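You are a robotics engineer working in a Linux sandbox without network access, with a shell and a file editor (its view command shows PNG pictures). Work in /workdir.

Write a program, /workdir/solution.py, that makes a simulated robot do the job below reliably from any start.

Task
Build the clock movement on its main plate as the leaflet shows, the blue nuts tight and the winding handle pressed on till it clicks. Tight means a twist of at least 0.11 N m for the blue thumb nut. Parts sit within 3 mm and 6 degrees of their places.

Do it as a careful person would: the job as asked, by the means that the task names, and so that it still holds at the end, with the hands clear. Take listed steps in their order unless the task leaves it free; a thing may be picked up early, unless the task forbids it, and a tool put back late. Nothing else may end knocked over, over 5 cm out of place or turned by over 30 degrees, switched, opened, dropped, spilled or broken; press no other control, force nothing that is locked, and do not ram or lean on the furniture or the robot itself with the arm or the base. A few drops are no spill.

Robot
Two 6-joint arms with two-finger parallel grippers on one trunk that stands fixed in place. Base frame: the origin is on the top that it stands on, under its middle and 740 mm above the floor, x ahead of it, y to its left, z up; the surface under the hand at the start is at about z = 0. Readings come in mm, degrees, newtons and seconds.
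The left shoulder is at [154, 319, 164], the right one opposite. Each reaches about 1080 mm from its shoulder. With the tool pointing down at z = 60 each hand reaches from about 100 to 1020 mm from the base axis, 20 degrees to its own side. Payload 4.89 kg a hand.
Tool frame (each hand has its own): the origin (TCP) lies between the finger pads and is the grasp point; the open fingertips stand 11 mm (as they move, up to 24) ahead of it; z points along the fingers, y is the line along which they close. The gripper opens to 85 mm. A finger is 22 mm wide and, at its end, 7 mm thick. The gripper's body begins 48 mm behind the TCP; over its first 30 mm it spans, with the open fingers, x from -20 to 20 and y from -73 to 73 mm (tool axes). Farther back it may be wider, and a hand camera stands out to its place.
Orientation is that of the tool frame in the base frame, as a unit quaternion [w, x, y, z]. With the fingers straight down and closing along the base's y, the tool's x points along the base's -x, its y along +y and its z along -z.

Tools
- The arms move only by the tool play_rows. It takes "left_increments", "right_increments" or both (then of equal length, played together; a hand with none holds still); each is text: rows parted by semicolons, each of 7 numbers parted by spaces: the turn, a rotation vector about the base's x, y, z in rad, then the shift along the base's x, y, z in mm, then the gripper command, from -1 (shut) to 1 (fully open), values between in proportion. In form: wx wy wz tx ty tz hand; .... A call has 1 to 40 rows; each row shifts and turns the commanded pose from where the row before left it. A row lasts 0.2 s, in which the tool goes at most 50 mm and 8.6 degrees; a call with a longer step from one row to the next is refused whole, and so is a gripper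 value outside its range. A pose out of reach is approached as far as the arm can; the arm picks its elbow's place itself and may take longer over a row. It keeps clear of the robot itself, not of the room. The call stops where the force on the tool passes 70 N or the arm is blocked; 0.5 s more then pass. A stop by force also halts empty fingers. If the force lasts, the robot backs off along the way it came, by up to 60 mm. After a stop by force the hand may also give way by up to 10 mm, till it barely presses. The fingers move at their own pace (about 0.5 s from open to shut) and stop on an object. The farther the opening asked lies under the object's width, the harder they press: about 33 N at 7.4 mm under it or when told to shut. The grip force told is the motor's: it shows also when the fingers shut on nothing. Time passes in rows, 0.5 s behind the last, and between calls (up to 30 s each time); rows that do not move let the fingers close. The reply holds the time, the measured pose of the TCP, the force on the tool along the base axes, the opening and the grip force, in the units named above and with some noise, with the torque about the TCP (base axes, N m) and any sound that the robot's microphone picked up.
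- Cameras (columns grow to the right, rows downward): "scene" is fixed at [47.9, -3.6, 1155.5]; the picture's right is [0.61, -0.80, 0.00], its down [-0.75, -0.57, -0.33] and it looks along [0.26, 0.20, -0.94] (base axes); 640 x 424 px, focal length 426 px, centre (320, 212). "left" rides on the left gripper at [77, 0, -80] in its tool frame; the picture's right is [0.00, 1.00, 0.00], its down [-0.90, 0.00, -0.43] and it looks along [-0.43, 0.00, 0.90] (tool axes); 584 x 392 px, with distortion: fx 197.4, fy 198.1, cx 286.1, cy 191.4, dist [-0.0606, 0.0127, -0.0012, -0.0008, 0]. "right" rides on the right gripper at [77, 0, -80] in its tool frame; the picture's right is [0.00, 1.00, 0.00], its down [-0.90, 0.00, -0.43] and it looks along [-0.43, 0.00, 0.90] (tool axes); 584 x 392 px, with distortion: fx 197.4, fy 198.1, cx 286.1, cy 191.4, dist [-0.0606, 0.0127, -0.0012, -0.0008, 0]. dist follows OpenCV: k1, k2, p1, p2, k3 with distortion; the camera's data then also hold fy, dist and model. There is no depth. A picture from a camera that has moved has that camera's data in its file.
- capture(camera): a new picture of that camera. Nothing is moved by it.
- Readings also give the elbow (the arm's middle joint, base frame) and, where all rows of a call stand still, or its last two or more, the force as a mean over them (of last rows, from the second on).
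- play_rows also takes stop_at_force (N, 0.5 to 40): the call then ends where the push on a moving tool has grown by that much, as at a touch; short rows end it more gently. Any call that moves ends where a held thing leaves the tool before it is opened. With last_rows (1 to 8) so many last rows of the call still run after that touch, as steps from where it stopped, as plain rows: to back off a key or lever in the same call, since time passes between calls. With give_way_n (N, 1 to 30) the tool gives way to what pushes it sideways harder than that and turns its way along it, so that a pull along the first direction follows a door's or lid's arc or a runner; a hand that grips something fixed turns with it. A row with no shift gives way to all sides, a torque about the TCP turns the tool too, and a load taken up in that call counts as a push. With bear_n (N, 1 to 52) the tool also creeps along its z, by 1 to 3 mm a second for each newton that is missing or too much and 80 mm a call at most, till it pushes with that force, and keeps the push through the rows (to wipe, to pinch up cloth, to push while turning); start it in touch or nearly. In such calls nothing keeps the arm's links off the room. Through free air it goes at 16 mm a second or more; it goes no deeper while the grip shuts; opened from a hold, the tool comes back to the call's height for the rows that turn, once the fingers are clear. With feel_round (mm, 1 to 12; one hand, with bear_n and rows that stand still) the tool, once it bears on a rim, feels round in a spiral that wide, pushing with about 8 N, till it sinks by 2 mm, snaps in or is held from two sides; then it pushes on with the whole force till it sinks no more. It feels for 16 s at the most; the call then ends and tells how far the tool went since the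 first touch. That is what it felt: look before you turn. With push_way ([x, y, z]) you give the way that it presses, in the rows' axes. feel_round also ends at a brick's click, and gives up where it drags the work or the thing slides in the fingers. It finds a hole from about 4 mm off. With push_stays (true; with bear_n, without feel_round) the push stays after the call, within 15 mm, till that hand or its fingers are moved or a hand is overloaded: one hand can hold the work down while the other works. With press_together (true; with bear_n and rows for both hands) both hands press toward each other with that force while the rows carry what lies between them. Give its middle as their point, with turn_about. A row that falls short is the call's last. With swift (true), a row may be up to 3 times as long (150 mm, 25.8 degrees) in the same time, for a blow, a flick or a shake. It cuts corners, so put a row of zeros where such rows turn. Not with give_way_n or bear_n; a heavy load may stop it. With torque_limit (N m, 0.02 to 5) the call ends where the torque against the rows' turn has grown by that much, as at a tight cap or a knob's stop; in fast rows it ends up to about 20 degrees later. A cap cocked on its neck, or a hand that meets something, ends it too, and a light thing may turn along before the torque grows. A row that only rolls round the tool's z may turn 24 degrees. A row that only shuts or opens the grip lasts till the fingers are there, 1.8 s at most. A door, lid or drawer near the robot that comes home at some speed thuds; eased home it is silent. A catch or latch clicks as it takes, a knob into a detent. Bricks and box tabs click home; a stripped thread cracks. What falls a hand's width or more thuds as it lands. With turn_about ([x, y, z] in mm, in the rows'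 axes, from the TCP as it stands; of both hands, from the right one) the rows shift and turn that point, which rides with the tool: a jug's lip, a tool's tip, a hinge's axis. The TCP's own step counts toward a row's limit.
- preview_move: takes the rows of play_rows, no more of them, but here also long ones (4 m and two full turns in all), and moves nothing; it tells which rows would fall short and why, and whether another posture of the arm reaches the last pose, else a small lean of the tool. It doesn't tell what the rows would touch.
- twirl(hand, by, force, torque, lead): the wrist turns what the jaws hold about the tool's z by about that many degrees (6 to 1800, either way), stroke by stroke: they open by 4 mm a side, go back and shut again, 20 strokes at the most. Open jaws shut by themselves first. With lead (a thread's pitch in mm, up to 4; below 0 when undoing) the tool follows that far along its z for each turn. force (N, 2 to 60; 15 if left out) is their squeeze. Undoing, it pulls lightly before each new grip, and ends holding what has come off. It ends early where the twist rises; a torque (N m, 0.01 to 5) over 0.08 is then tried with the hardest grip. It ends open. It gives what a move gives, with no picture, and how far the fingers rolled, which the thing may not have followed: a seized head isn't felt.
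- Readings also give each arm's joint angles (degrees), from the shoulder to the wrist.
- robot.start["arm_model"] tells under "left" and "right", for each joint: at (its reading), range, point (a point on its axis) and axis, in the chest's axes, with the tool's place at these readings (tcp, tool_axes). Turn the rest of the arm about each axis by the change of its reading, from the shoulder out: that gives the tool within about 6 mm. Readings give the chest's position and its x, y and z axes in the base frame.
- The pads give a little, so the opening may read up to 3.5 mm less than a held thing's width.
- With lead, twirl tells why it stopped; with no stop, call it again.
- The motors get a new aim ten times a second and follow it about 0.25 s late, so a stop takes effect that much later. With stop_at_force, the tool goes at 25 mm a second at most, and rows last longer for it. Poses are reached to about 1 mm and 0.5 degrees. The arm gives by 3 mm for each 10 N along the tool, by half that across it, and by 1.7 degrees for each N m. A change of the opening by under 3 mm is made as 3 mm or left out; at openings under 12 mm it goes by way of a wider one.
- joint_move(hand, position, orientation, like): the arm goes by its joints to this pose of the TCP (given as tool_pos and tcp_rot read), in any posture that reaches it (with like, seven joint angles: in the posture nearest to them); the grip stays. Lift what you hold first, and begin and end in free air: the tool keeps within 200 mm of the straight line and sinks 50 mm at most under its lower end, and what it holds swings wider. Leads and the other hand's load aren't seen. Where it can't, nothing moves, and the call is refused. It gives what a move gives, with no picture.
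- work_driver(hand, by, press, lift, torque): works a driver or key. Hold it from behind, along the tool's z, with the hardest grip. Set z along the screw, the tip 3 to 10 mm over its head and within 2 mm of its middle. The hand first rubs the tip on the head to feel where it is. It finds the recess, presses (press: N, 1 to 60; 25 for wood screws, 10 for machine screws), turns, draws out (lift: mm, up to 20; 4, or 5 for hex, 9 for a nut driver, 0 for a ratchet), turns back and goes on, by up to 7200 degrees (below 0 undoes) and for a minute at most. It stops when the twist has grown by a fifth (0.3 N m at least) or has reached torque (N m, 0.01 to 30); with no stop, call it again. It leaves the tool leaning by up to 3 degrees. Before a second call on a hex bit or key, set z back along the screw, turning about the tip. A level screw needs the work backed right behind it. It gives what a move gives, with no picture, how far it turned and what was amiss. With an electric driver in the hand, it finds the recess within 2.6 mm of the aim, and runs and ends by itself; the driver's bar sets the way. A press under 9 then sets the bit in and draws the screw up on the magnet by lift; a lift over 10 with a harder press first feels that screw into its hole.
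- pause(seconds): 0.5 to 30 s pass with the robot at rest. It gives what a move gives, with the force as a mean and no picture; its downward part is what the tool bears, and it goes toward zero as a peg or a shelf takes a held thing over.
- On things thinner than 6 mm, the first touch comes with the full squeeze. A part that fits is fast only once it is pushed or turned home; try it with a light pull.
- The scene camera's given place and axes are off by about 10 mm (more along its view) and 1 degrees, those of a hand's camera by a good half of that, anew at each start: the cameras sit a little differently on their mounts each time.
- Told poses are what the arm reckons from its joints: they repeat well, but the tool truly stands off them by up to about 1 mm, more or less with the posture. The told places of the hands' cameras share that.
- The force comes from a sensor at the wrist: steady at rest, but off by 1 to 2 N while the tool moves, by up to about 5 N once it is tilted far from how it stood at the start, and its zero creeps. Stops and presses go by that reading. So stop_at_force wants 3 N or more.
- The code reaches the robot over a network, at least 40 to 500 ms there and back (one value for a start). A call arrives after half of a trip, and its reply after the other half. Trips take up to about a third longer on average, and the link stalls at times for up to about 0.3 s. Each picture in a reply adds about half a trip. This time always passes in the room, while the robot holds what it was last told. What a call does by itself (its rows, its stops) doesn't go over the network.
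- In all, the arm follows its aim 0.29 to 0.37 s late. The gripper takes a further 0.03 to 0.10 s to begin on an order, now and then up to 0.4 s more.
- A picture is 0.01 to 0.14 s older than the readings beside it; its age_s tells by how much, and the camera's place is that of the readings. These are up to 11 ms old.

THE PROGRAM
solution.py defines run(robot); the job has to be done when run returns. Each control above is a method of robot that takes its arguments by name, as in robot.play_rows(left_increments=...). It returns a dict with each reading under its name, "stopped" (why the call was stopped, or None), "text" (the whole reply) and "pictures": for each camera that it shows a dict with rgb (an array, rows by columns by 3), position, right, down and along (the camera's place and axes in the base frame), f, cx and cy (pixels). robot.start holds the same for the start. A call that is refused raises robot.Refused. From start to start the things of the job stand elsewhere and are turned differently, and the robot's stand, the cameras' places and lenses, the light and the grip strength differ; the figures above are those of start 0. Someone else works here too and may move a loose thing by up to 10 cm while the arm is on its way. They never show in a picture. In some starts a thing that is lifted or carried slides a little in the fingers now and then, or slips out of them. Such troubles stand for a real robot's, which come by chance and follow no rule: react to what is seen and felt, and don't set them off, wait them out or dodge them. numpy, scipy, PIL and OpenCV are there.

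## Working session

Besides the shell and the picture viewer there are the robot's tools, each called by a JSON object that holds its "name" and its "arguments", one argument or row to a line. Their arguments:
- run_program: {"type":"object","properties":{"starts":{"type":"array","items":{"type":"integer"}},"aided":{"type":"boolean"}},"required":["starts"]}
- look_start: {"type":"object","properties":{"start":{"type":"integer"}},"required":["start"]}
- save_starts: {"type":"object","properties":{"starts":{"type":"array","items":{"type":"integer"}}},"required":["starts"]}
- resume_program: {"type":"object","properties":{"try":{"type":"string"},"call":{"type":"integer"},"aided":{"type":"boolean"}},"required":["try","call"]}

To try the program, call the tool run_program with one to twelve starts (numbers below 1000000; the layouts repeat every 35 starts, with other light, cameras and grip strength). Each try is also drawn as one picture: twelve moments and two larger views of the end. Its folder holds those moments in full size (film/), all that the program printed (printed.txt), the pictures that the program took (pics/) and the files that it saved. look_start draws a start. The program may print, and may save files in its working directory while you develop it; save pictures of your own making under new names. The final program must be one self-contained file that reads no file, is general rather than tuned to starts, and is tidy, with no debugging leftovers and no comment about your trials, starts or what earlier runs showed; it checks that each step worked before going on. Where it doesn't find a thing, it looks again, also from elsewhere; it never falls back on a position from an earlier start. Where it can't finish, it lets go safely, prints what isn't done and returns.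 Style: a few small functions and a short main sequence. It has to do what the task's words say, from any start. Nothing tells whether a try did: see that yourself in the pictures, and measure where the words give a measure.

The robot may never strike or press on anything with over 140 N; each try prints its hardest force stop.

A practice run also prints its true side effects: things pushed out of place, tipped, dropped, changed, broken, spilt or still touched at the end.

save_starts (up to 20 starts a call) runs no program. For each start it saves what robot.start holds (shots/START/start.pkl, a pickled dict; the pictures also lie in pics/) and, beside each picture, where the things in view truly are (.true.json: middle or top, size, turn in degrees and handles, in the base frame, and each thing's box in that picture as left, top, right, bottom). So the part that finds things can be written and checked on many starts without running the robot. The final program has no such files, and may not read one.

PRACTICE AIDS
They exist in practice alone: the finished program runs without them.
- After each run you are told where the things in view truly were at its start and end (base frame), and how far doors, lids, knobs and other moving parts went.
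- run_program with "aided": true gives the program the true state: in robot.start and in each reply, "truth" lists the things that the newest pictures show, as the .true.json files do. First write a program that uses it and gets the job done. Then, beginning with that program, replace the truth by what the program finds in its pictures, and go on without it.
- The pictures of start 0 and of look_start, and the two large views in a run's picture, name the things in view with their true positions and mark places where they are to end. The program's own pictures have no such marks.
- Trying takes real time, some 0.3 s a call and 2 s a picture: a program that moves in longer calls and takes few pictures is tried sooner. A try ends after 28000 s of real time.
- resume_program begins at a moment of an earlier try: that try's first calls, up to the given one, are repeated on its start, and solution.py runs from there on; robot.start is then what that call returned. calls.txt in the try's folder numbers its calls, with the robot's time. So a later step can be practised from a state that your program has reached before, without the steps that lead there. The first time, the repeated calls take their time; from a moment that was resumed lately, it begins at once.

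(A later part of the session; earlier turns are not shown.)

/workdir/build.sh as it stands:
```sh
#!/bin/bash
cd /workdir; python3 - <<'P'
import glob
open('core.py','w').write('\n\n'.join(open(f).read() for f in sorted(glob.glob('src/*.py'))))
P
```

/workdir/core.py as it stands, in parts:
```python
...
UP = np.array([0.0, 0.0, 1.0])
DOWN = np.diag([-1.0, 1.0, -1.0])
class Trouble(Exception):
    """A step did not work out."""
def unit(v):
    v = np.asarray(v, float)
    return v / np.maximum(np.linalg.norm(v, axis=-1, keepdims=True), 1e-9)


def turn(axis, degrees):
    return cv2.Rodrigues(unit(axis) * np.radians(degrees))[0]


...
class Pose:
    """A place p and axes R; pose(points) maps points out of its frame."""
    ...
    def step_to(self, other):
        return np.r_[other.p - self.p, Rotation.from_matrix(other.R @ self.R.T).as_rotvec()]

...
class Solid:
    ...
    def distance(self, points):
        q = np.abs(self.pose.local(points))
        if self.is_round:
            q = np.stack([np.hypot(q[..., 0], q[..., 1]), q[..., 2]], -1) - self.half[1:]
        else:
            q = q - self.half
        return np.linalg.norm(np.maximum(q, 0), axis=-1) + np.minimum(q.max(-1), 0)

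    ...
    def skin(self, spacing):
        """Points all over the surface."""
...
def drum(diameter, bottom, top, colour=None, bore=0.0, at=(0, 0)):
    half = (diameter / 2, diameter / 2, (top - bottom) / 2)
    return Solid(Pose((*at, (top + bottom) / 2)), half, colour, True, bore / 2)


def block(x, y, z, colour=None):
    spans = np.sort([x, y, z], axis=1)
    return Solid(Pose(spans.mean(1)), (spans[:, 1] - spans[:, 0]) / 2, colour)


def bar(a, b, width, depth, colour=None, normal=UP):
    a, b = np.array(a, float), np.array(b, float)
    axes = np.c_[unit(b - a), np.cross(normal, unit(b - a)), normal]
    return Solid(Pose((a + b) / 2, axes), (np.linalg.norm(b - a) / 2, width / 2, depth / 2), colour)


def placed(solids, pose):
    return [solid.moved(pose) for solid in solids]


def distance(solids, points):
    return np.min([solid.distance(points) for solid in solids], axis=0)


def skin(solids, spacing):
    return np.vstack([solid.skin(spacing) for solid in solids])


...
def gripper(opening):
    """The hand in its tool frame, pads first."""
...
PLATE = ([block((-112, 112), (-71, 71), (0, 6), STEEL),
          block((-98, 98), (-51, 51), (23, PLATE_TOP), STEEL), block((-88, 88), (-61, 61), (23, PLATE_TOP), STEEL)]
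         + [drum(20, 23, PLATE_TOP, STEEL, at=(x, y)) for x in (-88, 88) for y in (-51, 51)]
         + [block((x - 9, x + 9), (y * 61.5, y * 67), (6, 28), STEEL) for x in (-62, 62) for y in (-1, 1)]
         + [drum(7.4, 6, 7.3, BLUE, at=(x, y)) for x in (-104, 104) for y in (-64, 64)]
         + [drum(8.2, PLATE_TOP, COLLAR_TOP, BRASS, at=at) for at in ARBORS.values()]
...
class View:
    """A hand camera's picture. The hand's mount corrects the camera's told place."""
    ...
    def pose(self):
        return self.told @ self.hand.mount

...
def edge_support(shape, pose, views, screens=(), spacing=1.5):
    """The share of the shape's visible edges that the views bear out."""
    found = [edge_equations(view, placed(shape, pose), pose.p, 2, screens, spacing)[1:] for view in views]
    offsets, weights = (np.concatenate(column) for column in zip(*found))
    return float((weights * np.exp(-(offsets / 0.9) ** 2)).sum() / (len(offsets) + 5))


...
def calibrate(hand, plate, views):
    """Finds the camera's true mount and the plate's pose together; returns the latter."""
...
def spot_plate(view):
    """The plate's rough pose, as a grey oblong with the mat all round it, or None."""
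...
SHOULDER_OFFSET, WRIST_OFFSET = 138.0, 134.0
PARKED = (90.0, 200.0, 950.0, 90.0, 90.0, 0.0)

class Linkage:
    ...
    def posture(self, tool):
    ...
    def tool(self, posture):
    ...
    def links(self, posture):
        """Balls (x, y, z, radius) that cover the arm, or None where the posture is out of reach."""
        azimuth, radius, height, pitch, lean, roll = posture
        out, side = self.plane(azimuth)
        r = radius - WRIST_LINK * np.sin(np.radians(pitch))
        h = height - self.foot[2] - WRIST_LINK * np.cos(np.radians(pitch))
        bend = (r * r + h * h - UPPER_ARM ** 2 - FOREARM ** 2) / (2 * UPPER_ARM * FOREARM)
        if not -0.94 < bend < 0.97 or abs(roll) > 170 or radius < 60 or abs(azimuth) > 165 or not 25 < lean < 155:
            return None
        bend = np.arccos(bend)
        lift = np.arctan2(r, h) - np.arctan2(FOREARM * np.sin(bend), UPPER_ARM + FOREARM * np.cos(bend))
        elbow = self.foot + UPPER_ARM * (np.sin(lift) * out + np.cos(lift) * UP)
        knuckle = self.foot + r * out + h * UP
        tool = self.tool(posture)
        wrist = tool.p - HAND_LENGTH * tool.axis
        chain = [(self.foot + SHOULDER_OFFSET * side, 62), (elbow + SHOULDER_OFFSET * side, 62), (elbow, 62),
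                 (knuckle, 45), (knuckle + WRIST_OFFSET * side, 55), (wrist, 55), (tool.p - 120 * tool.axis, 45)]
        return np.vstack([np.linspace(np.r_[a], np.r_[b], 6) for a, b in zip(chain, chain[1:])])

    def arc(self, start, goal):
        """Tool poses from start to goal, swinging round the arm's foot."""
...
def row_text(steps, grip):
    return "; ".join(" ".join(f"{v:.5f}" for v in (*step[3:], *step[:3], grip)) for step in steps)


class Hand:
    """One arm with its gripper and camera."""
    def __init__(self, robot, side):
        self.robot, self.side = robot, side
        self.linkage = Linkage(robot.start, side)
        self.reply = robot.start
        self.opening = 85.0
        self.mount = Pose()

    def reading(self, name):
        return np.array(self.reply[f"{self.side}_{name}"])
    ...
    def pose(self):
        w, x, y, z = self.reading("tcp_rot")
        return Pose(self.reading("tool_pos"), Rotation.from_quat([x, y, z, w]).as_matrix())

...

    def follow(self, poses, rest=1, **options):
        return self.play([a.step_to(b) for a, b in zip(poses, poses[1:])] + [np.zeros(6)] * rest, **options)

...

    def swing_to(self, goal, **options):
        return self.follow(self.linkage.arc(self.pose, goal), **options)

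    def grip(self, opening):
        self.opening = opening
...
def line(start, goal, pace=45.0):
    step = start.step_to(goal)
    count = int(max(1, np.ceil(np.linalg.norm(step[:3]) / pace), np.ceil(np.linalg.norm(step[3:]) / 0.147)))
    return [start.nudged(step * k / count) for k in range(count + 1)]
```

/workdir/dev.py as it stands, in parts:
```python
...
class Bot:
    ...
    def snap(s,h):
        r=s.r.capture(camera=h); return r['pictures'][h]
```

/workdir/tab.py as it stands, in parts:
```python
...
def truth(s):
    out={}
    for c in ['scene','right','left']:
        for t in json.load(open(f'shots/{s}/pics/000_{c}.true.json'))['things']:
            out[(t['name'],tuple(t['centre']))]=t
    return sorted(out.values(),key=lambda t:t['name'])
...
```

View /workdir/v/m.png

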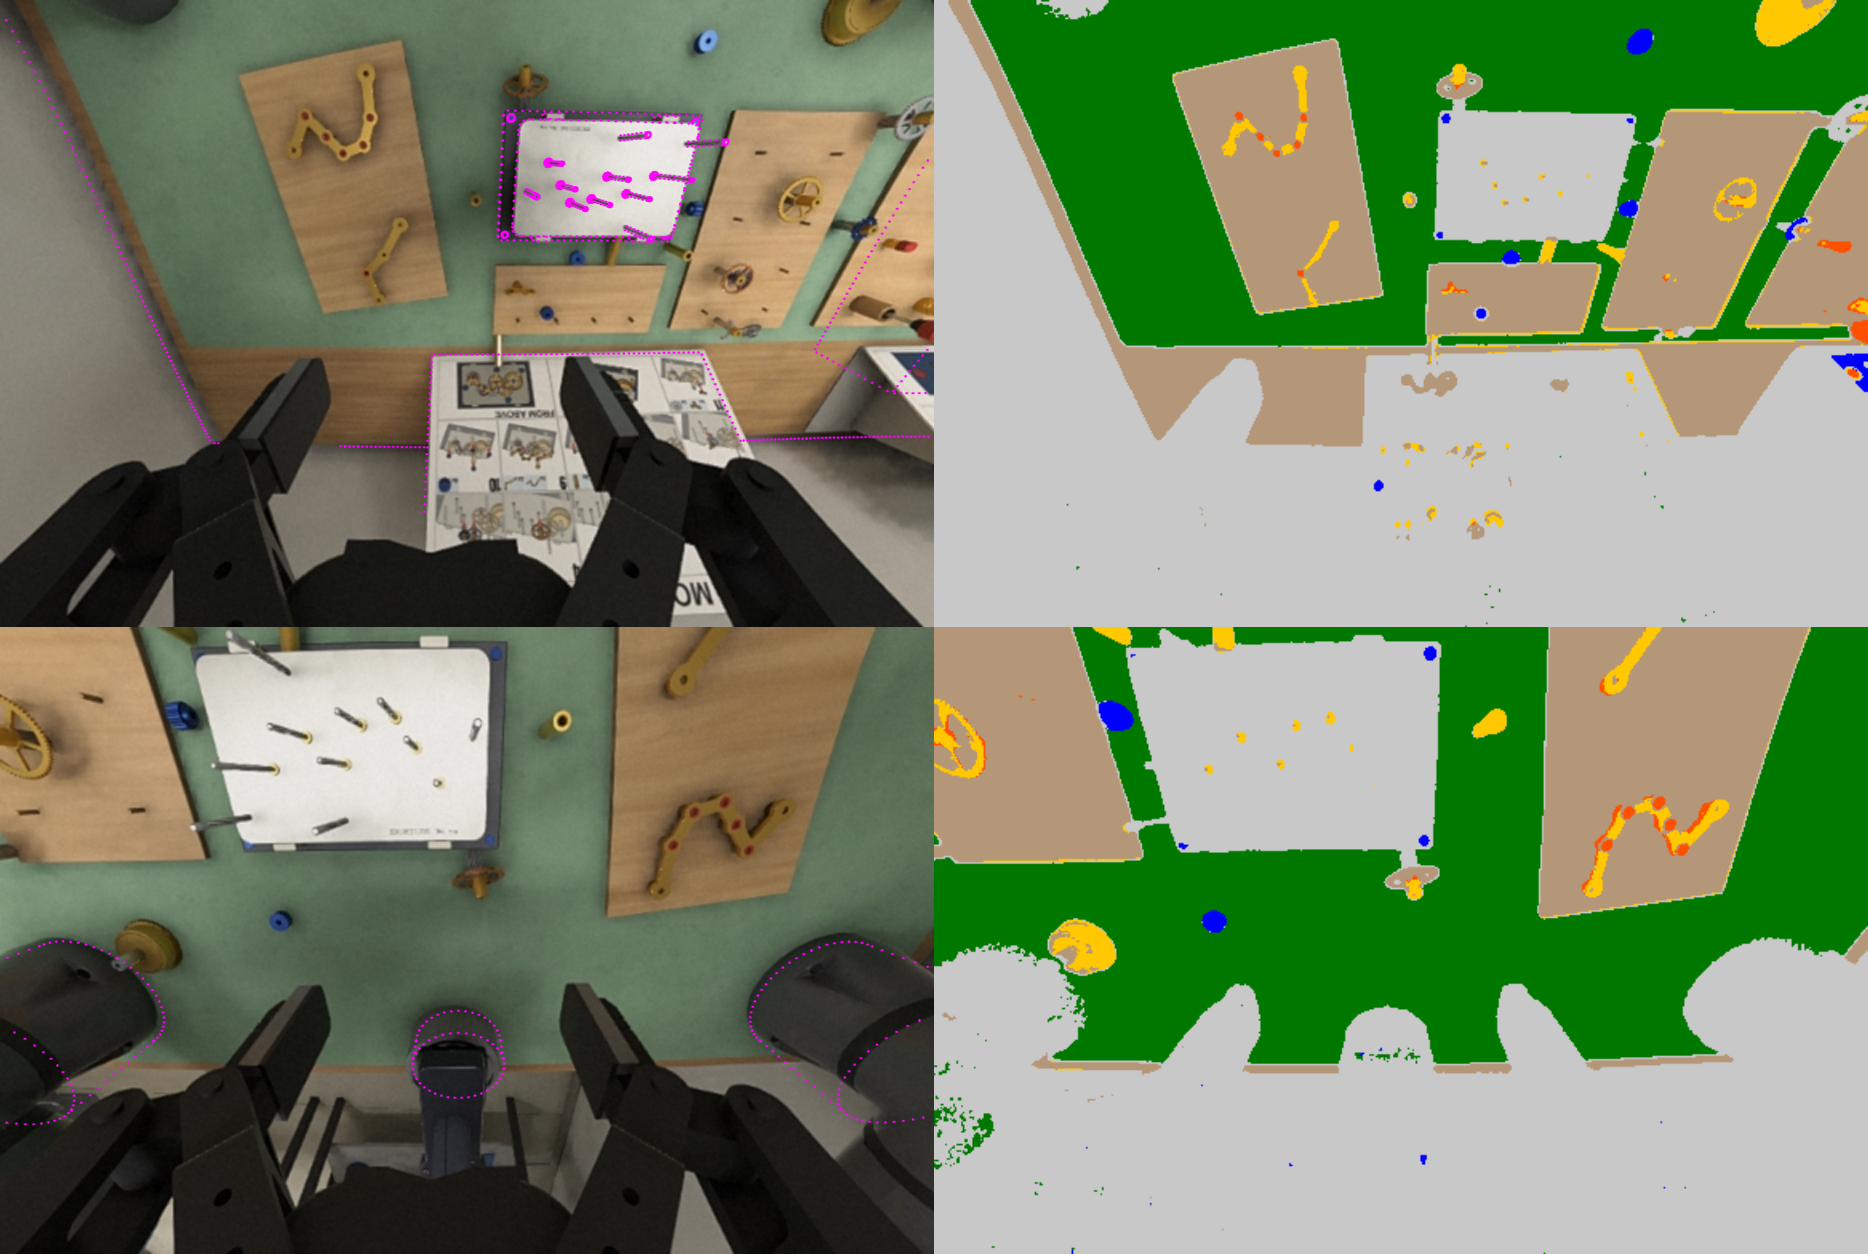

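```bash
cd /workdir && python3 - <<'E'
s=open('src/40_arm.py').read()
s=s.replace('PARKED = (90.0, 200.0, 950.0, 90.0, 90.0, 0.0)','PARKED = (90.0, 260.0, 930.0, 90.0, 90.0, 0.0)')
s=s.replace('abs(roll) > 170 or radius < 60','abs(roll) > 168 or radius < 180')
s=s.replace('''        self.mount = Pose()
''','''        self.mount = Pose()
        self.plate = None
''')
s=s.replace('''    def follow(self''','''    def allows(self, poses):
        """Whether the arm can go through these poses without meeting the robot."""
        poses = [poses[i] for i in np.unique(np.linspace(0, len(poses) - 1, 41).round().astype(int))]
        rows = row_text([a.step_to(b) for a, b in zip(poses, poses[1:])], self.opening / 42.5 - 1)
        try:
            return "every row is in reach" in self.robot.preview_move(**{f"{self.side}_increments": rows})["text"]
        except self.robot.Refused:
            return False

    def look(self):
        return View(self.robot.capture(camera=self.side)["pictures"][self.side], self)

    def follow(self''')
s=s.replace('''    def swing_to(self, goal, **options):
        return self.follow(self.linkage.arc(self.pose, goal), **options)

''','')
open('src/40_arm.py','w').write(s)
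E
cat > src/50_cell.py <<'E'
# ---------------------------------------------------------------- getting about

TRAVEL = 170.0
STAND = [drum(106, 0, 40), block((-50, 50), (-30, 30), (40, 105)),
         bar((-20, 0, 100), (-140, 0, 1000), 44, 44, normal=unit((15, 0, 2)))]


def furniture(plate):
    """The two walls, the leaflets and the neighbouring kit, which stand fixed round the plate."""
    easel = Pose((0, 238, 0), turn((1, 0, 0), 60))
    leaflets = placed([block(span, (0, 300), (-150, 0)) for span in ((-215, 215), (-900, -430))], easel)
    return placed([block((628, 1500), (-1500, 1500), (0, 2000)), block((-1500, 1500), (436, 1500), (0, 2000)),
                   block((-1000, -425), (-120, 230), (0, 100)), *leaflets], plate)


@functools.cache
def hand_skin(opening):
    """Points on the fingers' ends, and sparser ones on the rest of the hand."""
    solids = gripper(opening)
    return skin(solids[:4], 2.5), skin(solids[4:], 7)


def gap(points, solids, most=15.0):
    """The least distance from the points to the solids, up to most."""
    middle = points.mean(0)
    reach = np.linalg.norm(points - middle, axis=1).max() + most
    return min([most] + [solid.distance(points).min() for solid in solids if solid.distance(middle) < reach])


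def raised(pose, height=TRAVEL):
    return pose + UP * max(0.0, height - pose.p[2])


def viewpoints(target, height, yaw, tilt=0.0):
    """Tool poses from which the camera sees the target, those nearest to the wish first."""
    choices = itertools.product(range(-180, 180, 20), (0, -0.5, 0.5, -1, 1, -1.6, 1.6), (0, 25, 60, 110, 180))
    for swerve, aside, extra in sorted(choices, key=lambda c: abs(c[0]) / 50 + abs(c[1]) * 1.5 + c[2] / 50):
        axes = turn(UP, yaw + swerve) @ turn((0, 1, 0), -tilt) @ DOWN
        far = height + extra
        yield Pose(target + axes @ (0.4 * (far + 80) - 77, aside * far, -far), axes)


class Cell:
    """Both hands, of which one works while the other is parked, and all they must keep clear of."""

    def __init__(self, robot):
        self.hands = Hand(robot, "left"), Hand(robot, "right")
        self.hand = self.hands[0]
        self.body = STAND + [drum(156, 0, 235, at=hand.linkage.foot[:2]) for hand in self.hands]
        self.furniture, self.fixed, self.parts = [], [], []
        self.park(self.hands[1])

    def park(self, hand):
        start = raised(hand.pose)
        poses = [*line(hand.pose, start), *hand.linkage.arc(start, hand.linkage.tool(PARKED))]
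        if hand.follow(poses) or np.linalg.norm(hand.pose.p - poses[-1].p) > 30:
            raise Trouble(f"the {hand.side} arm could not be parked")

    def use(self, hand):
        if hand is not self.hand:
            self.park(self.hand)
            self.hand = hand

    def obstacles(self, but=None):
        return self.fixed + [solid for part in self.parts if part is not but for solid in part.solids]

    def arm_fits(self, hand, tool, obstacles=()):
        links = hand.linkage.links(hand.linkage.posture(tool))
        if links is None:
            return False
        low = links[links[:, 2] - links[:, 3] < 100]
        return (all((solid.distance(links[:, :3]) > links[:, 3] + 12).all() for solid in self.furniture)
                and all((solid.distance(low[:, :3]) > low[:, 3] + 5).all() for solid in obstacles if len(low))
                and (low[:, 2] > low[:, 3] + 15).all())

    def clearance(self, hand, tool, opening, obstacles):
        """How far the hand stays from everything at this pose; negative where the arm cannot be there."""
        if not self.arm_fits(hand, tool, obstacles):
            return -1.0
        fingers, rest = (tool(points) for points in hand_skin(round(opening)))
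        solids = obstacles + self.furniture + self.body
        return min(gap(fingers, solids), gap(rest, solids, 19) - 4)

    def route(self, goal, onward=()):
        """Poses that lead up, over and down to the goal, from where the onward ones can follow; or None."""
        hand = self.hand
        start, end = raised(hand.pose), raised(goal)
        azimuth, radius, *_, roll = (hand.linkage.posture(start) + hand.linkage.posture(end)) / 2
        detours = [hand.linkage.tool((min(azimuth, 35), max(radius, 400), height, 90, 90, roll)) for height in (450, 560)]
        for stops in [(start, end)] + [(start, detour, end) for detour in detours]:
            across = [pose for a, b in zip(stops, stops[1:]) for pose in hand.linkage.arc(a, b)[1:]]
            poses = [*line(hand.pose, start), start, *across, *line(end, goal)]
            if all(self.arm_fits(hand, pose) for pose in across) and hand.allows([*poses, *onward]):
                return poses
        return None

    def go(self, goal, onward=()):
        """Moves there if there is a way; tells whether there was."""
        poses = self.route(goal, onward)
        if poses and (self.hand.follow(poses) or np.linalg.norm(self.hand.pose.p - goal.p) > 6):
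            raise Trouble(f"the way was cut short: {self.hand.reply['stopped']}")
        return poses is not None

    def look_at(self, target, height, yaw, tilt=0.0):
        """A list with one picture of the target, empty if the working hand finds no viewpoint."""
        hand, obstacles = self.hand, self.obstacles()
        free = (pose for pose in viewpoints(target, height, yaw, tilt)
                if self.clearance(hand, pose, max(hand.opening, hand.width), obstacles) > 12)
        return [hand.look()] if any(self.go(pose) for pose in itertools.islice(free, 8)) else []


def find_plate(cell):
    for x, y, yaw in ((260, -100, 0), (330, 50, 180), (300, -280, 90), (300, 250, 0)):
        for view in cell.look_at(np.array([x + 70.0, y, 0]), 320, yaw):
            plate = spot_plate(view)
            if plate:
                cell.furniture, cell.fixed = furniture(plate), placed(PLATE, plate)
                return plate
    raise Trouble("the main plate was not found")


def measure_plate(cell, hand, plate):
    """Calibrates the hand's camera on the plate, and notes where that hand finds the plate."""
    cell.use(hand)
    views = []
    for x, y, yaw, tilt in ((-45, 0, -80, 0), (0, 0, -30, 25), (45, 10, 0, 0), (-45, -10, 30, 0),
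                            (45, 0, 80, 0), (0, 0, 120, 25), (0, 0, 170, 0)):
        views += cell.look_at(plate((x, y, 26)), 100, yaw, tilt)
    hand.plate = calibrate(hand, plate, views)
    cell.furniture, cell.fixed = furniture(hand.plate), placed(PLATE, hand.plate)
    return views


def survey_views(cell, plate):
    views = []
    for row, y in enumerate((-170, 10, 180)):
        for column, x in enumerate((-330, -200, -70, 70, 250)[::1 if row % 2 else -1]):
            views += cell.look_at(plate((x, y, 0)), 140, (0, 90, 170, 90)[(column + 2 * row) % 4])
    return views
E
./build.sh
cat > solution.py <<'E'
import sys,time,pickle; sys.path.insert(0,'/workdir')
from core import *
np.set_printoptions(precision=2,suppress=True,linewidth=200)
def run(robot):
    t0=time.time(); truth={}
    cap=robot.capture
    log=[]
    class Rec:
        def __getattr__(s,n): return getattr(robot,n)
        def capture(s,camera):
            r=robot.capture(camera=camera); h=cell.hand
            log.append((camera,r['pictures'][camera],h.pose.p,h.pose.R,h.width))
            for t in r.get('truth',[]): truth[t['name'],tuple(np.round(np.array(t['centre'])/6))]=t
            return r
    cell=Cell(Rec()); L,R=cell.hands
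    plate=find_plate(cell); n=[len(log)]
    v=measure_plate(cell,L,plate); n+=[len(log)]
    survey_views(cell,L.plate); n+=[len(log)]
    try:
        w=measure_plate(cell,R,L.plate); n+=[len(log)]
        print(plate.p[:2],[(h.plate.p,Rotation.from_matrix(h.plate.R).as_rotvec(degrees=True)[2].round(2),round(edge_support(PLATE,h.plate,x,spacing=3),2)) for h,x in((L,v),(R,w))],n,int(time.time()-t0))
    finally:
        pickle.dump(dict(log=log,n=n,truth=list(truth.values()),start=robot.start),open('survey.pkl','wb'))
E
echo
```

```text
(no output)
```

{"name": "run_program", "arguments": {
  "starts": [0,4],
  "aided": true
}}

```text
start 0: the program crashed; ended at 169 s after 72 calls; force stops 0; side effects: none; picture: runs/016_start0/film.png
truly, at the start (base frame, mm): mainspring barrel middle [126.0, 311.0, 21.0], turned -10.0 degrees; centre wheel middle [308.0, 314.0, 29.0], turned -37.0 degrees; third wheel middle [201.0, -23.0, 16.0], turned 137.0 degrees; escape wheel middle [341.0, 412.0, 21.0], turned 172.0 degrees; pallet fork middle [479.0, 290.0, 29.0], turned -92.0 degrees; balance wheel middle [402.0, 258.0, 29.0], turned -90.0 degrees; ratchet wheel middle [501.0, 347.0, 11.0], turned -103.0 degrees; barrel bridge middle [389.0, -183.0, 20.0], turned -82.0 degrees; train bridge middle [228.0, -228.0, 20.0], turned -82.0 degrees; brass pillar middle [310.0, -74.0, 22.0], turned 165.0 degrees; brass pillar middle [521.0, -36.0, 15.0], turned -40.0 degrees; brass pillar middle [372.0, 183.0, 22.0], turned 127.0 degrees; brass pillar middle [374.0, 107.0, 10.0], turned 65.0 degrees; blue thumb nut middle [386.0, 60.0, 7.0], turned 46.0 degrees; blue thumb nut middle [461.0, 27.0, 15.0], turned -76.0 degrees; blue thumb nut middle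 [156.0, 162.0, 7.0], turned 178.0 degrees
truly, at the end (base frame, mm): mainspring barrel middle [126.0, 311.0, 21.0], turned -10.0 degrees; centre wheel middle [308.0, 314.0, 29.0], turned -37.0 degrees; third wheel middle [201.0, -23.0, 16.0], turned 137.0 degrees; fourth wheel middle [226.0, 394.0, 29.0], turned 165.0 degrees; escape wheel middle [341.0, 412.0, 21.0], turned 172.0 degrees; pallet fork middle [479.0, 290.0, 29.0], turned -92.0 degrees; balance wheel middle [402.0, 258.0, 29.0], turned -90.0 degrees; ratchet wheel middle [501.0, 347.0, 11.0], turned -103.0 degrees; barrel bridge middle [389.0, -183.0, 20.0], turned -82.0 degrees; train bridge middle [228.0, -228.0, 20.0], turned -82.0 degrees; brass pillar middle [310.0, -74.0, 22.0], turned 165.0 degrees; brass pillar middle [521.0, -36.0, 15.0], turned -40.0 degrees; brass pillar middle [372.0, 183.0, 22.0], turned 127.0 degrees; brass pillar middle [374.0, 107.0, 10.0], turned 65.0 degrees; blue thumb nut middle [386.0, 60.0, 7.0], turned 46.0 degrees; blue thumb nut middle [461.0, 27.0, 15.0], turned -76.0 degrees
Traceback (most recent call last):
  File "solution.py", line 20, in run
    w=measure_plate(cell,R,L.plate); n+=[len(log)]
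  File "/workdir/core.py", line 723, in measure_plate
    hand.plate = calibrate(hand, plate, views)
                 ~~~~~~~~~^^^^^^^^^^^^^^^^^^^^
  File "/workdir/core.py", line 430, in calibrate
    step = robust_step(*(np.concatenate(column) for column in zip(*equations)), reach, slack, strayed)
TypeError: robust_step() missing 3 required positional arguments: 'reach', 'slack', and 'strayed'

start 4: the program ran to its end; ended at 200 s after 92 calls; force stops 0; side effects: none; picture: runs/016_start4/film.png
truly, at the start (base frame, mm): mainspring barrel middle [77.0, -172.0, 21.0], turned -166.0 degrees; centre wheel middle [115.0, -55.0, 21.0], turned -9.0 degrees; third wheel middle [336.0, -109.0, 29.0], turned 113.0 degrees; fourth wheel middle [203.0, -245.0, 14.0], turned -156.0 degrees; escape wheel middle [331.0, -179.0, 29.0], turned 84.0 degrees; balance wheel middle [529.0, -79.0, 21.0], turned 114.0 degrees; ratchet wheel middle [446.0, -6.0, 14.0], turned -36.0 degrees; barrel bridge middle [306.0, -577.0, 20.0], turned -79.0 degrees; brass pillar middle [360.0, 26.0, 22.0], turned -88.0 degrees; brass pillar middle [223.0, -330.0, 28.0], turned -160.0 degrees; brass pillar middle [448.0, -276.0, 30.0], turned -71.0 degrees; brass pillar middle [514.0, -227.0, 22.0], turned 4.0 degrees; blue thumb nut middle [389.0, -245.0, 15.0], turned 147.0 degrees; blue thumb nut middle [435.0, -379.0, 15.0], turned -167.0 degrees; winding handle middle [386.0, -421.0, 11.0], turned -31.0 degrees; clock movement leaflet middle [633.0, -352.0, 133.0], turned -90.0 degrees
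truly, at the end (base frame, mm): mainspring barrel middle [77.0, -172.0, 21.0], turned -166.0 degrees; centre wheel middle [115.0, -55.0, 21.0], turned -9.0 degrees; third wheel middle [336.0, -109.0, 29.0], turned 113.0 degrees; fourth wheel middle [203.0, -245.0, 14.0], turned -156.0 degrees; escape wheel middle [331.0, -179.0, 29.0], turned 84.0 degrees; pallet fork middle [129.0, -275.0, 21.0], turned -18.0 degrees; balance wheel middle [529.0, -79.0, 21.0], turned 114.0 degrees; ratchet wheel middle [446.0, -6.0, 14.0], turned -36.0 degrees; barrel bridge middle [306.0, -577.0, 20.0], turned -79.0 degrees; train bridge middle [147.0, -629.0, 20.0], turned -79.0 degrees; brass pillar middle [360.0, 26.0, 22.0], turned -88.0 degrees; brass pillar middle [223.0, -330.0, 28.0], turned -160.0 degrees; brass pillar middle [448.0, -276.0, 30.0], turned -71.0 degrees; brass pillar middle [514.0, -227.0, 22.0], turned 4.0 degrees; blue thumb nut middle [176.0, -358.0, 7.0], turned -110.0 degrees; blue thumb nut middle [389.0, -245.0, 15.0], turned 147.0 degrees
[ 286.8 -321.6] [(array([ 292.43, -329.54,   -0.91]), np.float64(-89.93), 0.66), (array([ 291.89, -330.53,   -0.57]), np.float64(-90.1), 0.63)] [1, 8, 23, 30] 153
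```

```bash
cd /workdir && ls && cat build.sh && wc -l src/*.py
```

```text
__pycache__
ba.py
ba2.py
build.sh
core.py
dev.py
dv.py
geo.py
kin.py
mont.py
mosaic.py
mount0R.npy
pics
plates0.pkl
rect.py
runs
shots
solution.py
src
start0
t.py
tab.py
up.py
v
#!/bin/bash
cd /workdir; python3 - <<'P'
import glob
open('core.py','w').write('\n\n'.join(open(f).read() for f in sorted(glob.glob('src/*.py'))))
P
   79 src/10_base.py
  113 src/20_solids.py
   55 src/30_kit.py
  202 src/35_vision.py
  135 src/40_arm.py
  139 src/50_cell.py
  723 total
```

```bash
cd /workdir && cat src/10_base.py src/20_solids.py src/30_kit.py
```

```text
import functools
import itertools

import cv2
import numpy as np
from scipy import ndimage
from scipy.spatial.transform import Rotation

UP = np.array([0.0, 0.0, 1.0])
DOWN = np.diag([-1.0, 1.0, -1.0])


class Trouble(Exception):
    """A step did not work out."""


def unit(v):
    v = np.asarray(v, float)
    return v / np.maximum(np.linalg.norm(v, axis=-1, keepdims=True), 1e-9)


def turn(axis, degrees):
    return cv2.Rodrigues(unit(axis) * np.radians(degrees))[0]


def heading(degrees):
    return np.array([np.cos(np.radians(degrees)), np.sin(np.radians(degrees)), 0.0])


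def angle(a, b):
    return np.degrees(np.arccos(np.clip(unit(a) @ unit(b), -1, 1)))


def swing(a, b):
    """The shortest turn that takes direction a to direction b."""
    axis = np.cross(a, b)
    return turn(axis if np.linalg.norm(axis) > 1e-9 else (1, 0, 0), angle(a, b))


class Pose:
    """A place p and axes R; pose(points) maps points out of its frame."""

    def __init__(self, p=(0, 0, 0), R=np.eye(3)):
        self.p, self.R = np.array(p, float), np.array(R, float)

    def __call__(self, points):
        return np.asarray(points, float) @ self.R.T + self.p

    def __matmul__(self, other):
        return Pose(self(other.p), self.R @ other.R)

    def __add__(self, shift):
        return Pose(self.p + shift, self.R)

    def inverse(self):
        return Pose(-self.p @ self.R, self.R.T)

    def local(self, points):
        return (np.asarray(points, float) - self.p) @ self.R

    def nudged(self, step):
        """Shifted by step[:3] and turned about its own origin by the rotation vector step[3:]."""
        return Pose(self.p + step[:3], cv2.Rodrigues(np.array(step[3:], float))[0] @ self.R)

    def step_to(self, other):
        return np.r_[other.p - self.p, Rotation.from_matrix(other.R @ self.R.T).as_rotvec()]

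    @property
    def axis(self):
        return self.R[:, 2]

    @property
    def tilt(self):
        return angle(self.axis, UP)


def downward(p, yaw):
    """A tool pose with the fingers straight down; at yaw 0 the camera is on the robot's side."""
    return Pose(p, turn(UP, yaw) @ DOWN)
# ---------------------------------------------------------------- solid shapes


class Solid:
    """A box, or an upright cylinder with an optional bore; half holds its half sizes."""

    def __init__(self, pose, half, colour, is_round=False, bore=0.0):
        self.pose, self.half, self.colour = pose, np.array(half, float), colour
        self.is_round, self.bore = is_round, bore

    def moved(self, pose):
        return Solid(pose @ self.pose, self.half, self.colour, self.is_round, self.bore)

    def distance(self, points):
        q = np.abs(self.pose.local(points))
        if self.is_round:
            q = np.stack([np.hypot(q[..., 0], q[..., 1]), q[..., 2]], -1) - self.half[1:]
        else:
            q = q - self.half
        return np.linalg.norm(np.maximum(q, 0), axis=-1) + np.minimum(q.max(-1), 0)

    def entry(self, eye, rays, grow=0.0):
        """How many ray lengths from the eye each ray enters the solid; inf where it misses."""
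        o, d, half = self.pose.local(eye), rays @ self.pose.R + 1e-9, self.half + grow
        near, far = (-np.sign(d) * half - o) / d, (np.sign(d) * half - o) / d
        if not self.is_round:
            near, far = near.max(-1), far.min(-1)
            return np.where((near < far) & (near > 0), near, np.inf)
        square = d[..., 0] ** 2 + d[..., 1] ** 2
        middle = -(d[..., :2] @ o[:2]) / square
        miss = o[:2] @ o[:2] - middle ** 2 * square
        chord = np.sqrt(np.maximum(half[0] ** 2 - miss, 0) / square)
        near, far = np.maximum(near[..., 2], middle - chord), np.minimum(far[..., 2], middle + chord)
        if self.bore:
            chord = np.sqrt(np.maximum((self.bore - np.min(grow)) ** 2 - miss, 0) / square)
            near = np.where(np.abs(near - middle) < chord, middle + chord, near)
        return np.where((near < far) & (near > 0), near, np.inf)

    def outline(self, eye, spacing):
        """Points on the edges, and on the flanks as seen from the eye, with their tangents."""
        points, tangents = [], []
        if self.is_round:
            for radius, end in itertools.product({self.half[0], self.bore} - {0}, (-1, 1)):
                a = np.linspace(0, 2 * np.pi, max(12, int(6.3 * radius / spacing)), endpoint=False)
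                points.append(np.c_[radius * np.cos(a), radius * np.sin(a), 0 * a + end * self.half[2]])
                tangents.append(np.c_[-np.sin(a), np.cos(a), 0 * a])
            x, y, _ = self.pose.local(eye)
            spread = np.degrees(np.arccos(min(1, self.half[0] / max(np.hypot(x, y), 1e-6))))
            lines = [(self.half[0] * heading(np.degrees(np.arctan2(y, x)) + s * spread), 2) for s in (-1, 1)]
        else:
            lines = [(self.half * np.roll([0, a, b], k), k) for k in range(3) for a in (-1, 1) for b in (-1, 1)]
        for middle, k in lines:
            count = int(2 * self.half[k] / spacing)
            along = ((np.arange(count) + 0.5) / max(count, 1) * 2 - 1) * self.half[k]
            points.append(middle + np.outer(along, np.eye(3)[k]))
            tangents.append(np.tile(np.eye(3)[k], (count, 1)))
        return self.pose(np.vstack(points)), np.vstack(tangents) @ self.pose.R.T

    def skin(self, spacing):
        """Points all over the surface."""
        counts = [int(np.ceil(2 * h / spacing)) + 1 for h in self.half]
        grid = np.stack(np.meshgrid(*[np.linspace(-1, 1, n) for n in counts]), -1).reshape(-1, 3)
        grid = grid[np.abs(grid).max(1) == 1]
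        if self.is_round:
            grid[:, :2] = unit(grid[:, :2]) * np.abs(grid[:, :2]).max(1, keepdims=True)
        return self.pose(grid * self.half)


def drum(diameter, bottom, top, colour=None, bore=0.0, at=(0, 0)):
    half = (diameter / 2, diameter / 2, (top - bottom) / 2)
    return Solid(Pose((*at, (top + bottom) / 2)), half, colour, True, bore / 2)


def block(x, y, z, colour=None):
    spans = np.sort([x, y, z], axis=1)
    return Solid(Pose(spans.mean(1)), (spans[:, 1] - spans[:, 0]) / 2, colour)


def bar(a, b, width, depth, colour=None, normal=UP):
    a, b = np.array(a, float), np.array(b, float)
    axes = np.c_[unit(b - a), np.cross(normal, unit(b - a)), normal]
    return Solid(Pose((a + b) / 2, axes), (np.linalg.norm(b - a) / 2, width / 2, depth / 2), colour)


def placed(solids, pose):
    return [solid.moved(pose) for solid in solids]


def distance(solids, points):
    return np.min([solid.distance(points) for solid in solids], axis=0)


def skin(solids, spacing):
    return np.vstack([solid.skin(spacing) for solid in solids])


def fingertip(opening):
    """How far the fingertips stand ahead of the TCP."""
    return np.sqrt(57.15 ** 2 - (opening / 2 - 5) ** 2) - 32.5


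def gripper(opening):
    """The hand in its tool frame, pads first."""
    tip, pad = fingertip(opening), opening / 2
    across = np.array([1.0, 0, 0])
    solids = [block((-11, 11), (s * pad, s * (pad + 7)), (tip - 37, tip)) for s in (-1, 1)]
    for s in (-1, 1):
        solids += [block((-10, 10), (s * (pad + 6), s * (pad + 14)), (tip - 42, tip - 5)),
                   block((-15, 15), (s * pad, s * (pad + 33)), (tip - 57, tip - 40)),
                   bar((0, s * (pad + 26), tip - 45), (0, s * (62 + pad / 5), -70 - pad * 0.6), 16, 36, normal=across),
                   bar((0, s * (pad + 8), tip - 42), (0, s * 13, -80), 14, 40, normal=across)]
    return solids + [block((-20, 20), (-42, 42), (-103, -48)), drum(77, -150, -101),
                     block((-58, -30), (-18, 18), (-126, -85)), block((40, 100), (-17, 17), (-122, -82))]
# ---------------------------------------------------------------- the kit, in mm

BRASS, COPPER, STEEL, BLUE, WOOD, MAT = range(6)

# Places on the main plate: x to the right and y away, as in the leaflet's view from above.
ARBORS = {"barrel": (-58.0, -8.0), "centre": (-29.8, 11.8), "third": (-4.1, -6.2), "fourth": (9.9, 18.1),
          "escape": (34.3, 22.4), "fork": (47.5, 3.6), "balance": (63.6, -19.3)}
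STUDS = [(-86.0, -41.0), (-36.0, 50.0), (-10.0, -45.0), (87.0, 10.0)]
PLATE_TOP, COLLAR_TOP, ARBOR_TOP, STUD_TOP, BARREL_ARBOR_TOP = 26.0, 27.0, 76.0, 84.0, 91.0
PLATE = ([block((-112, 112), (-71, 71), (0, 6), STEEL),
          block((-98, 98), (-51, 51), (23, PLATE_TOP), STEEL), block((-88, 88), (-61, 61), (23, PLATE_TOP), STEEL)]
         + [drum(20, 23, PLATE_TOP, STEEL, at=(x, y)) for x in (-88, 88) for y in (-51, 51)]
         + [block((x - 9, x + 9), (y * 61.5, y * 67), (6, 28), STEEL) for x in (-62, 62) for y in (-1, 1)]
         + [drum(7.4, 6, 7.3, BLUE, at=(x, y)) for x in (-104, 104) for y in (-64, 64)]
         + [drum(8.2, PLATE_TOP, COLLAR_TOP, BRASS, at=at) for at in ARBORS.values()]
         + [drum(3.5, COLLAR_TOP, BARREL_ARBOR_TOP if name == "barrel" else ARBOR_TOP, STEEL, at=at)
            for name, at in ARBORS.items()]
         + [drum(4.8, PLATE_TOP, STUD_TOP, STEEL, at=at) for at in STUDS])


def hub(bottom, top=42, colour=BRASS, diameter=11.7):
    return drum(diameter, bottom, top, colour, bore=3.8)


def wheel(colour, outside, inside, level):
    return [hub(level + 2.4), drum(outside, level, level + 2.4, colour, bore=inside), drum(11.6, 0, level, STEEL)]


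def ring(x):
    return Solid(Pose((x, 0, 26.4), turn((1, 0, 0), 90)), (8.7, 8.7, 1.5), BRASS, True, 3.0)


def bridge(holes):
    ends = [np.array([*hole, 2.0]) for hole in holes]
    return ([drum(18, 0, 4, BRASS, 5.3, hole) if hole in STUDS else drum(15, 0, 4, BRASS, 4.2, hole) for hole in holes]
            + [bar(a + 4 * unit(b - a), b - 4 * unit(b - a), 10, 4, BRASS) for a, b in zip(ends, ends[1:])])


HOLES = {"barrel bridge": [STUDS[0], ARBORS["barrel"], ARBORS["centre"], STUDS[1]],
         "train bridge": [STUDS[2], *list(ARBORS.values())[2:], STUDS[3]]}
SHAPES = {
    "barrel": [hub(17.7, colour=STEEL), drum(50.3, 4, 17.7, BRASS), drum(57, 1, 4, BRASS)],
    "centre": wheel(BRASS, 50, 42, 20.4),
    "third": wheel(COPPER, 44.5, 35.5, 24),
    "fourth": wheel(STEEL, 37, 29.2, 27.7),
    "escape": wheel(BLUE, 25.5, 15.5, 30.6),
    "fork": [hub(33.4), drum(8.8, 0, 31.2, STEEL), bar((0, 0, 32.3), (-20.2, 0, 32.3), 3.5, 2.2, STEEL)]
            + [bar((2, 0, 32.3), (8, y, 32.3), 3.5, 2.2, STEEL) for y in (-15.6, 15.6)]
            + [block((9, 11.7), (y - 1.2, y + 1.2), (31.2, 33.4), COPPER) for y in (-13, 13)],
    "balance": [hub(38), drum(40, 35.2, 38, COPPER, bore=34.5), drum(8.8, 0, 35.2, STEEL)],
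    "pillar": [drum(11.7, 0, 44, BRASS, bore=4.8)],
    "nut": [drum(17.5, 4.3, 13, BLUE, bore=4.6), drum(12, 0, 4.3, BLUE)],
    "ratchet": [hub(3, 11, STEEL, 12.7), drum(28.7, 0, 3, STEEL)],
    "handle": [drum(10.3, 0, 18, BRASS), ring(-10.8), ring(10.8)],
    **{name: bridge(holes) for name, holes in HOLES.items()}}
```

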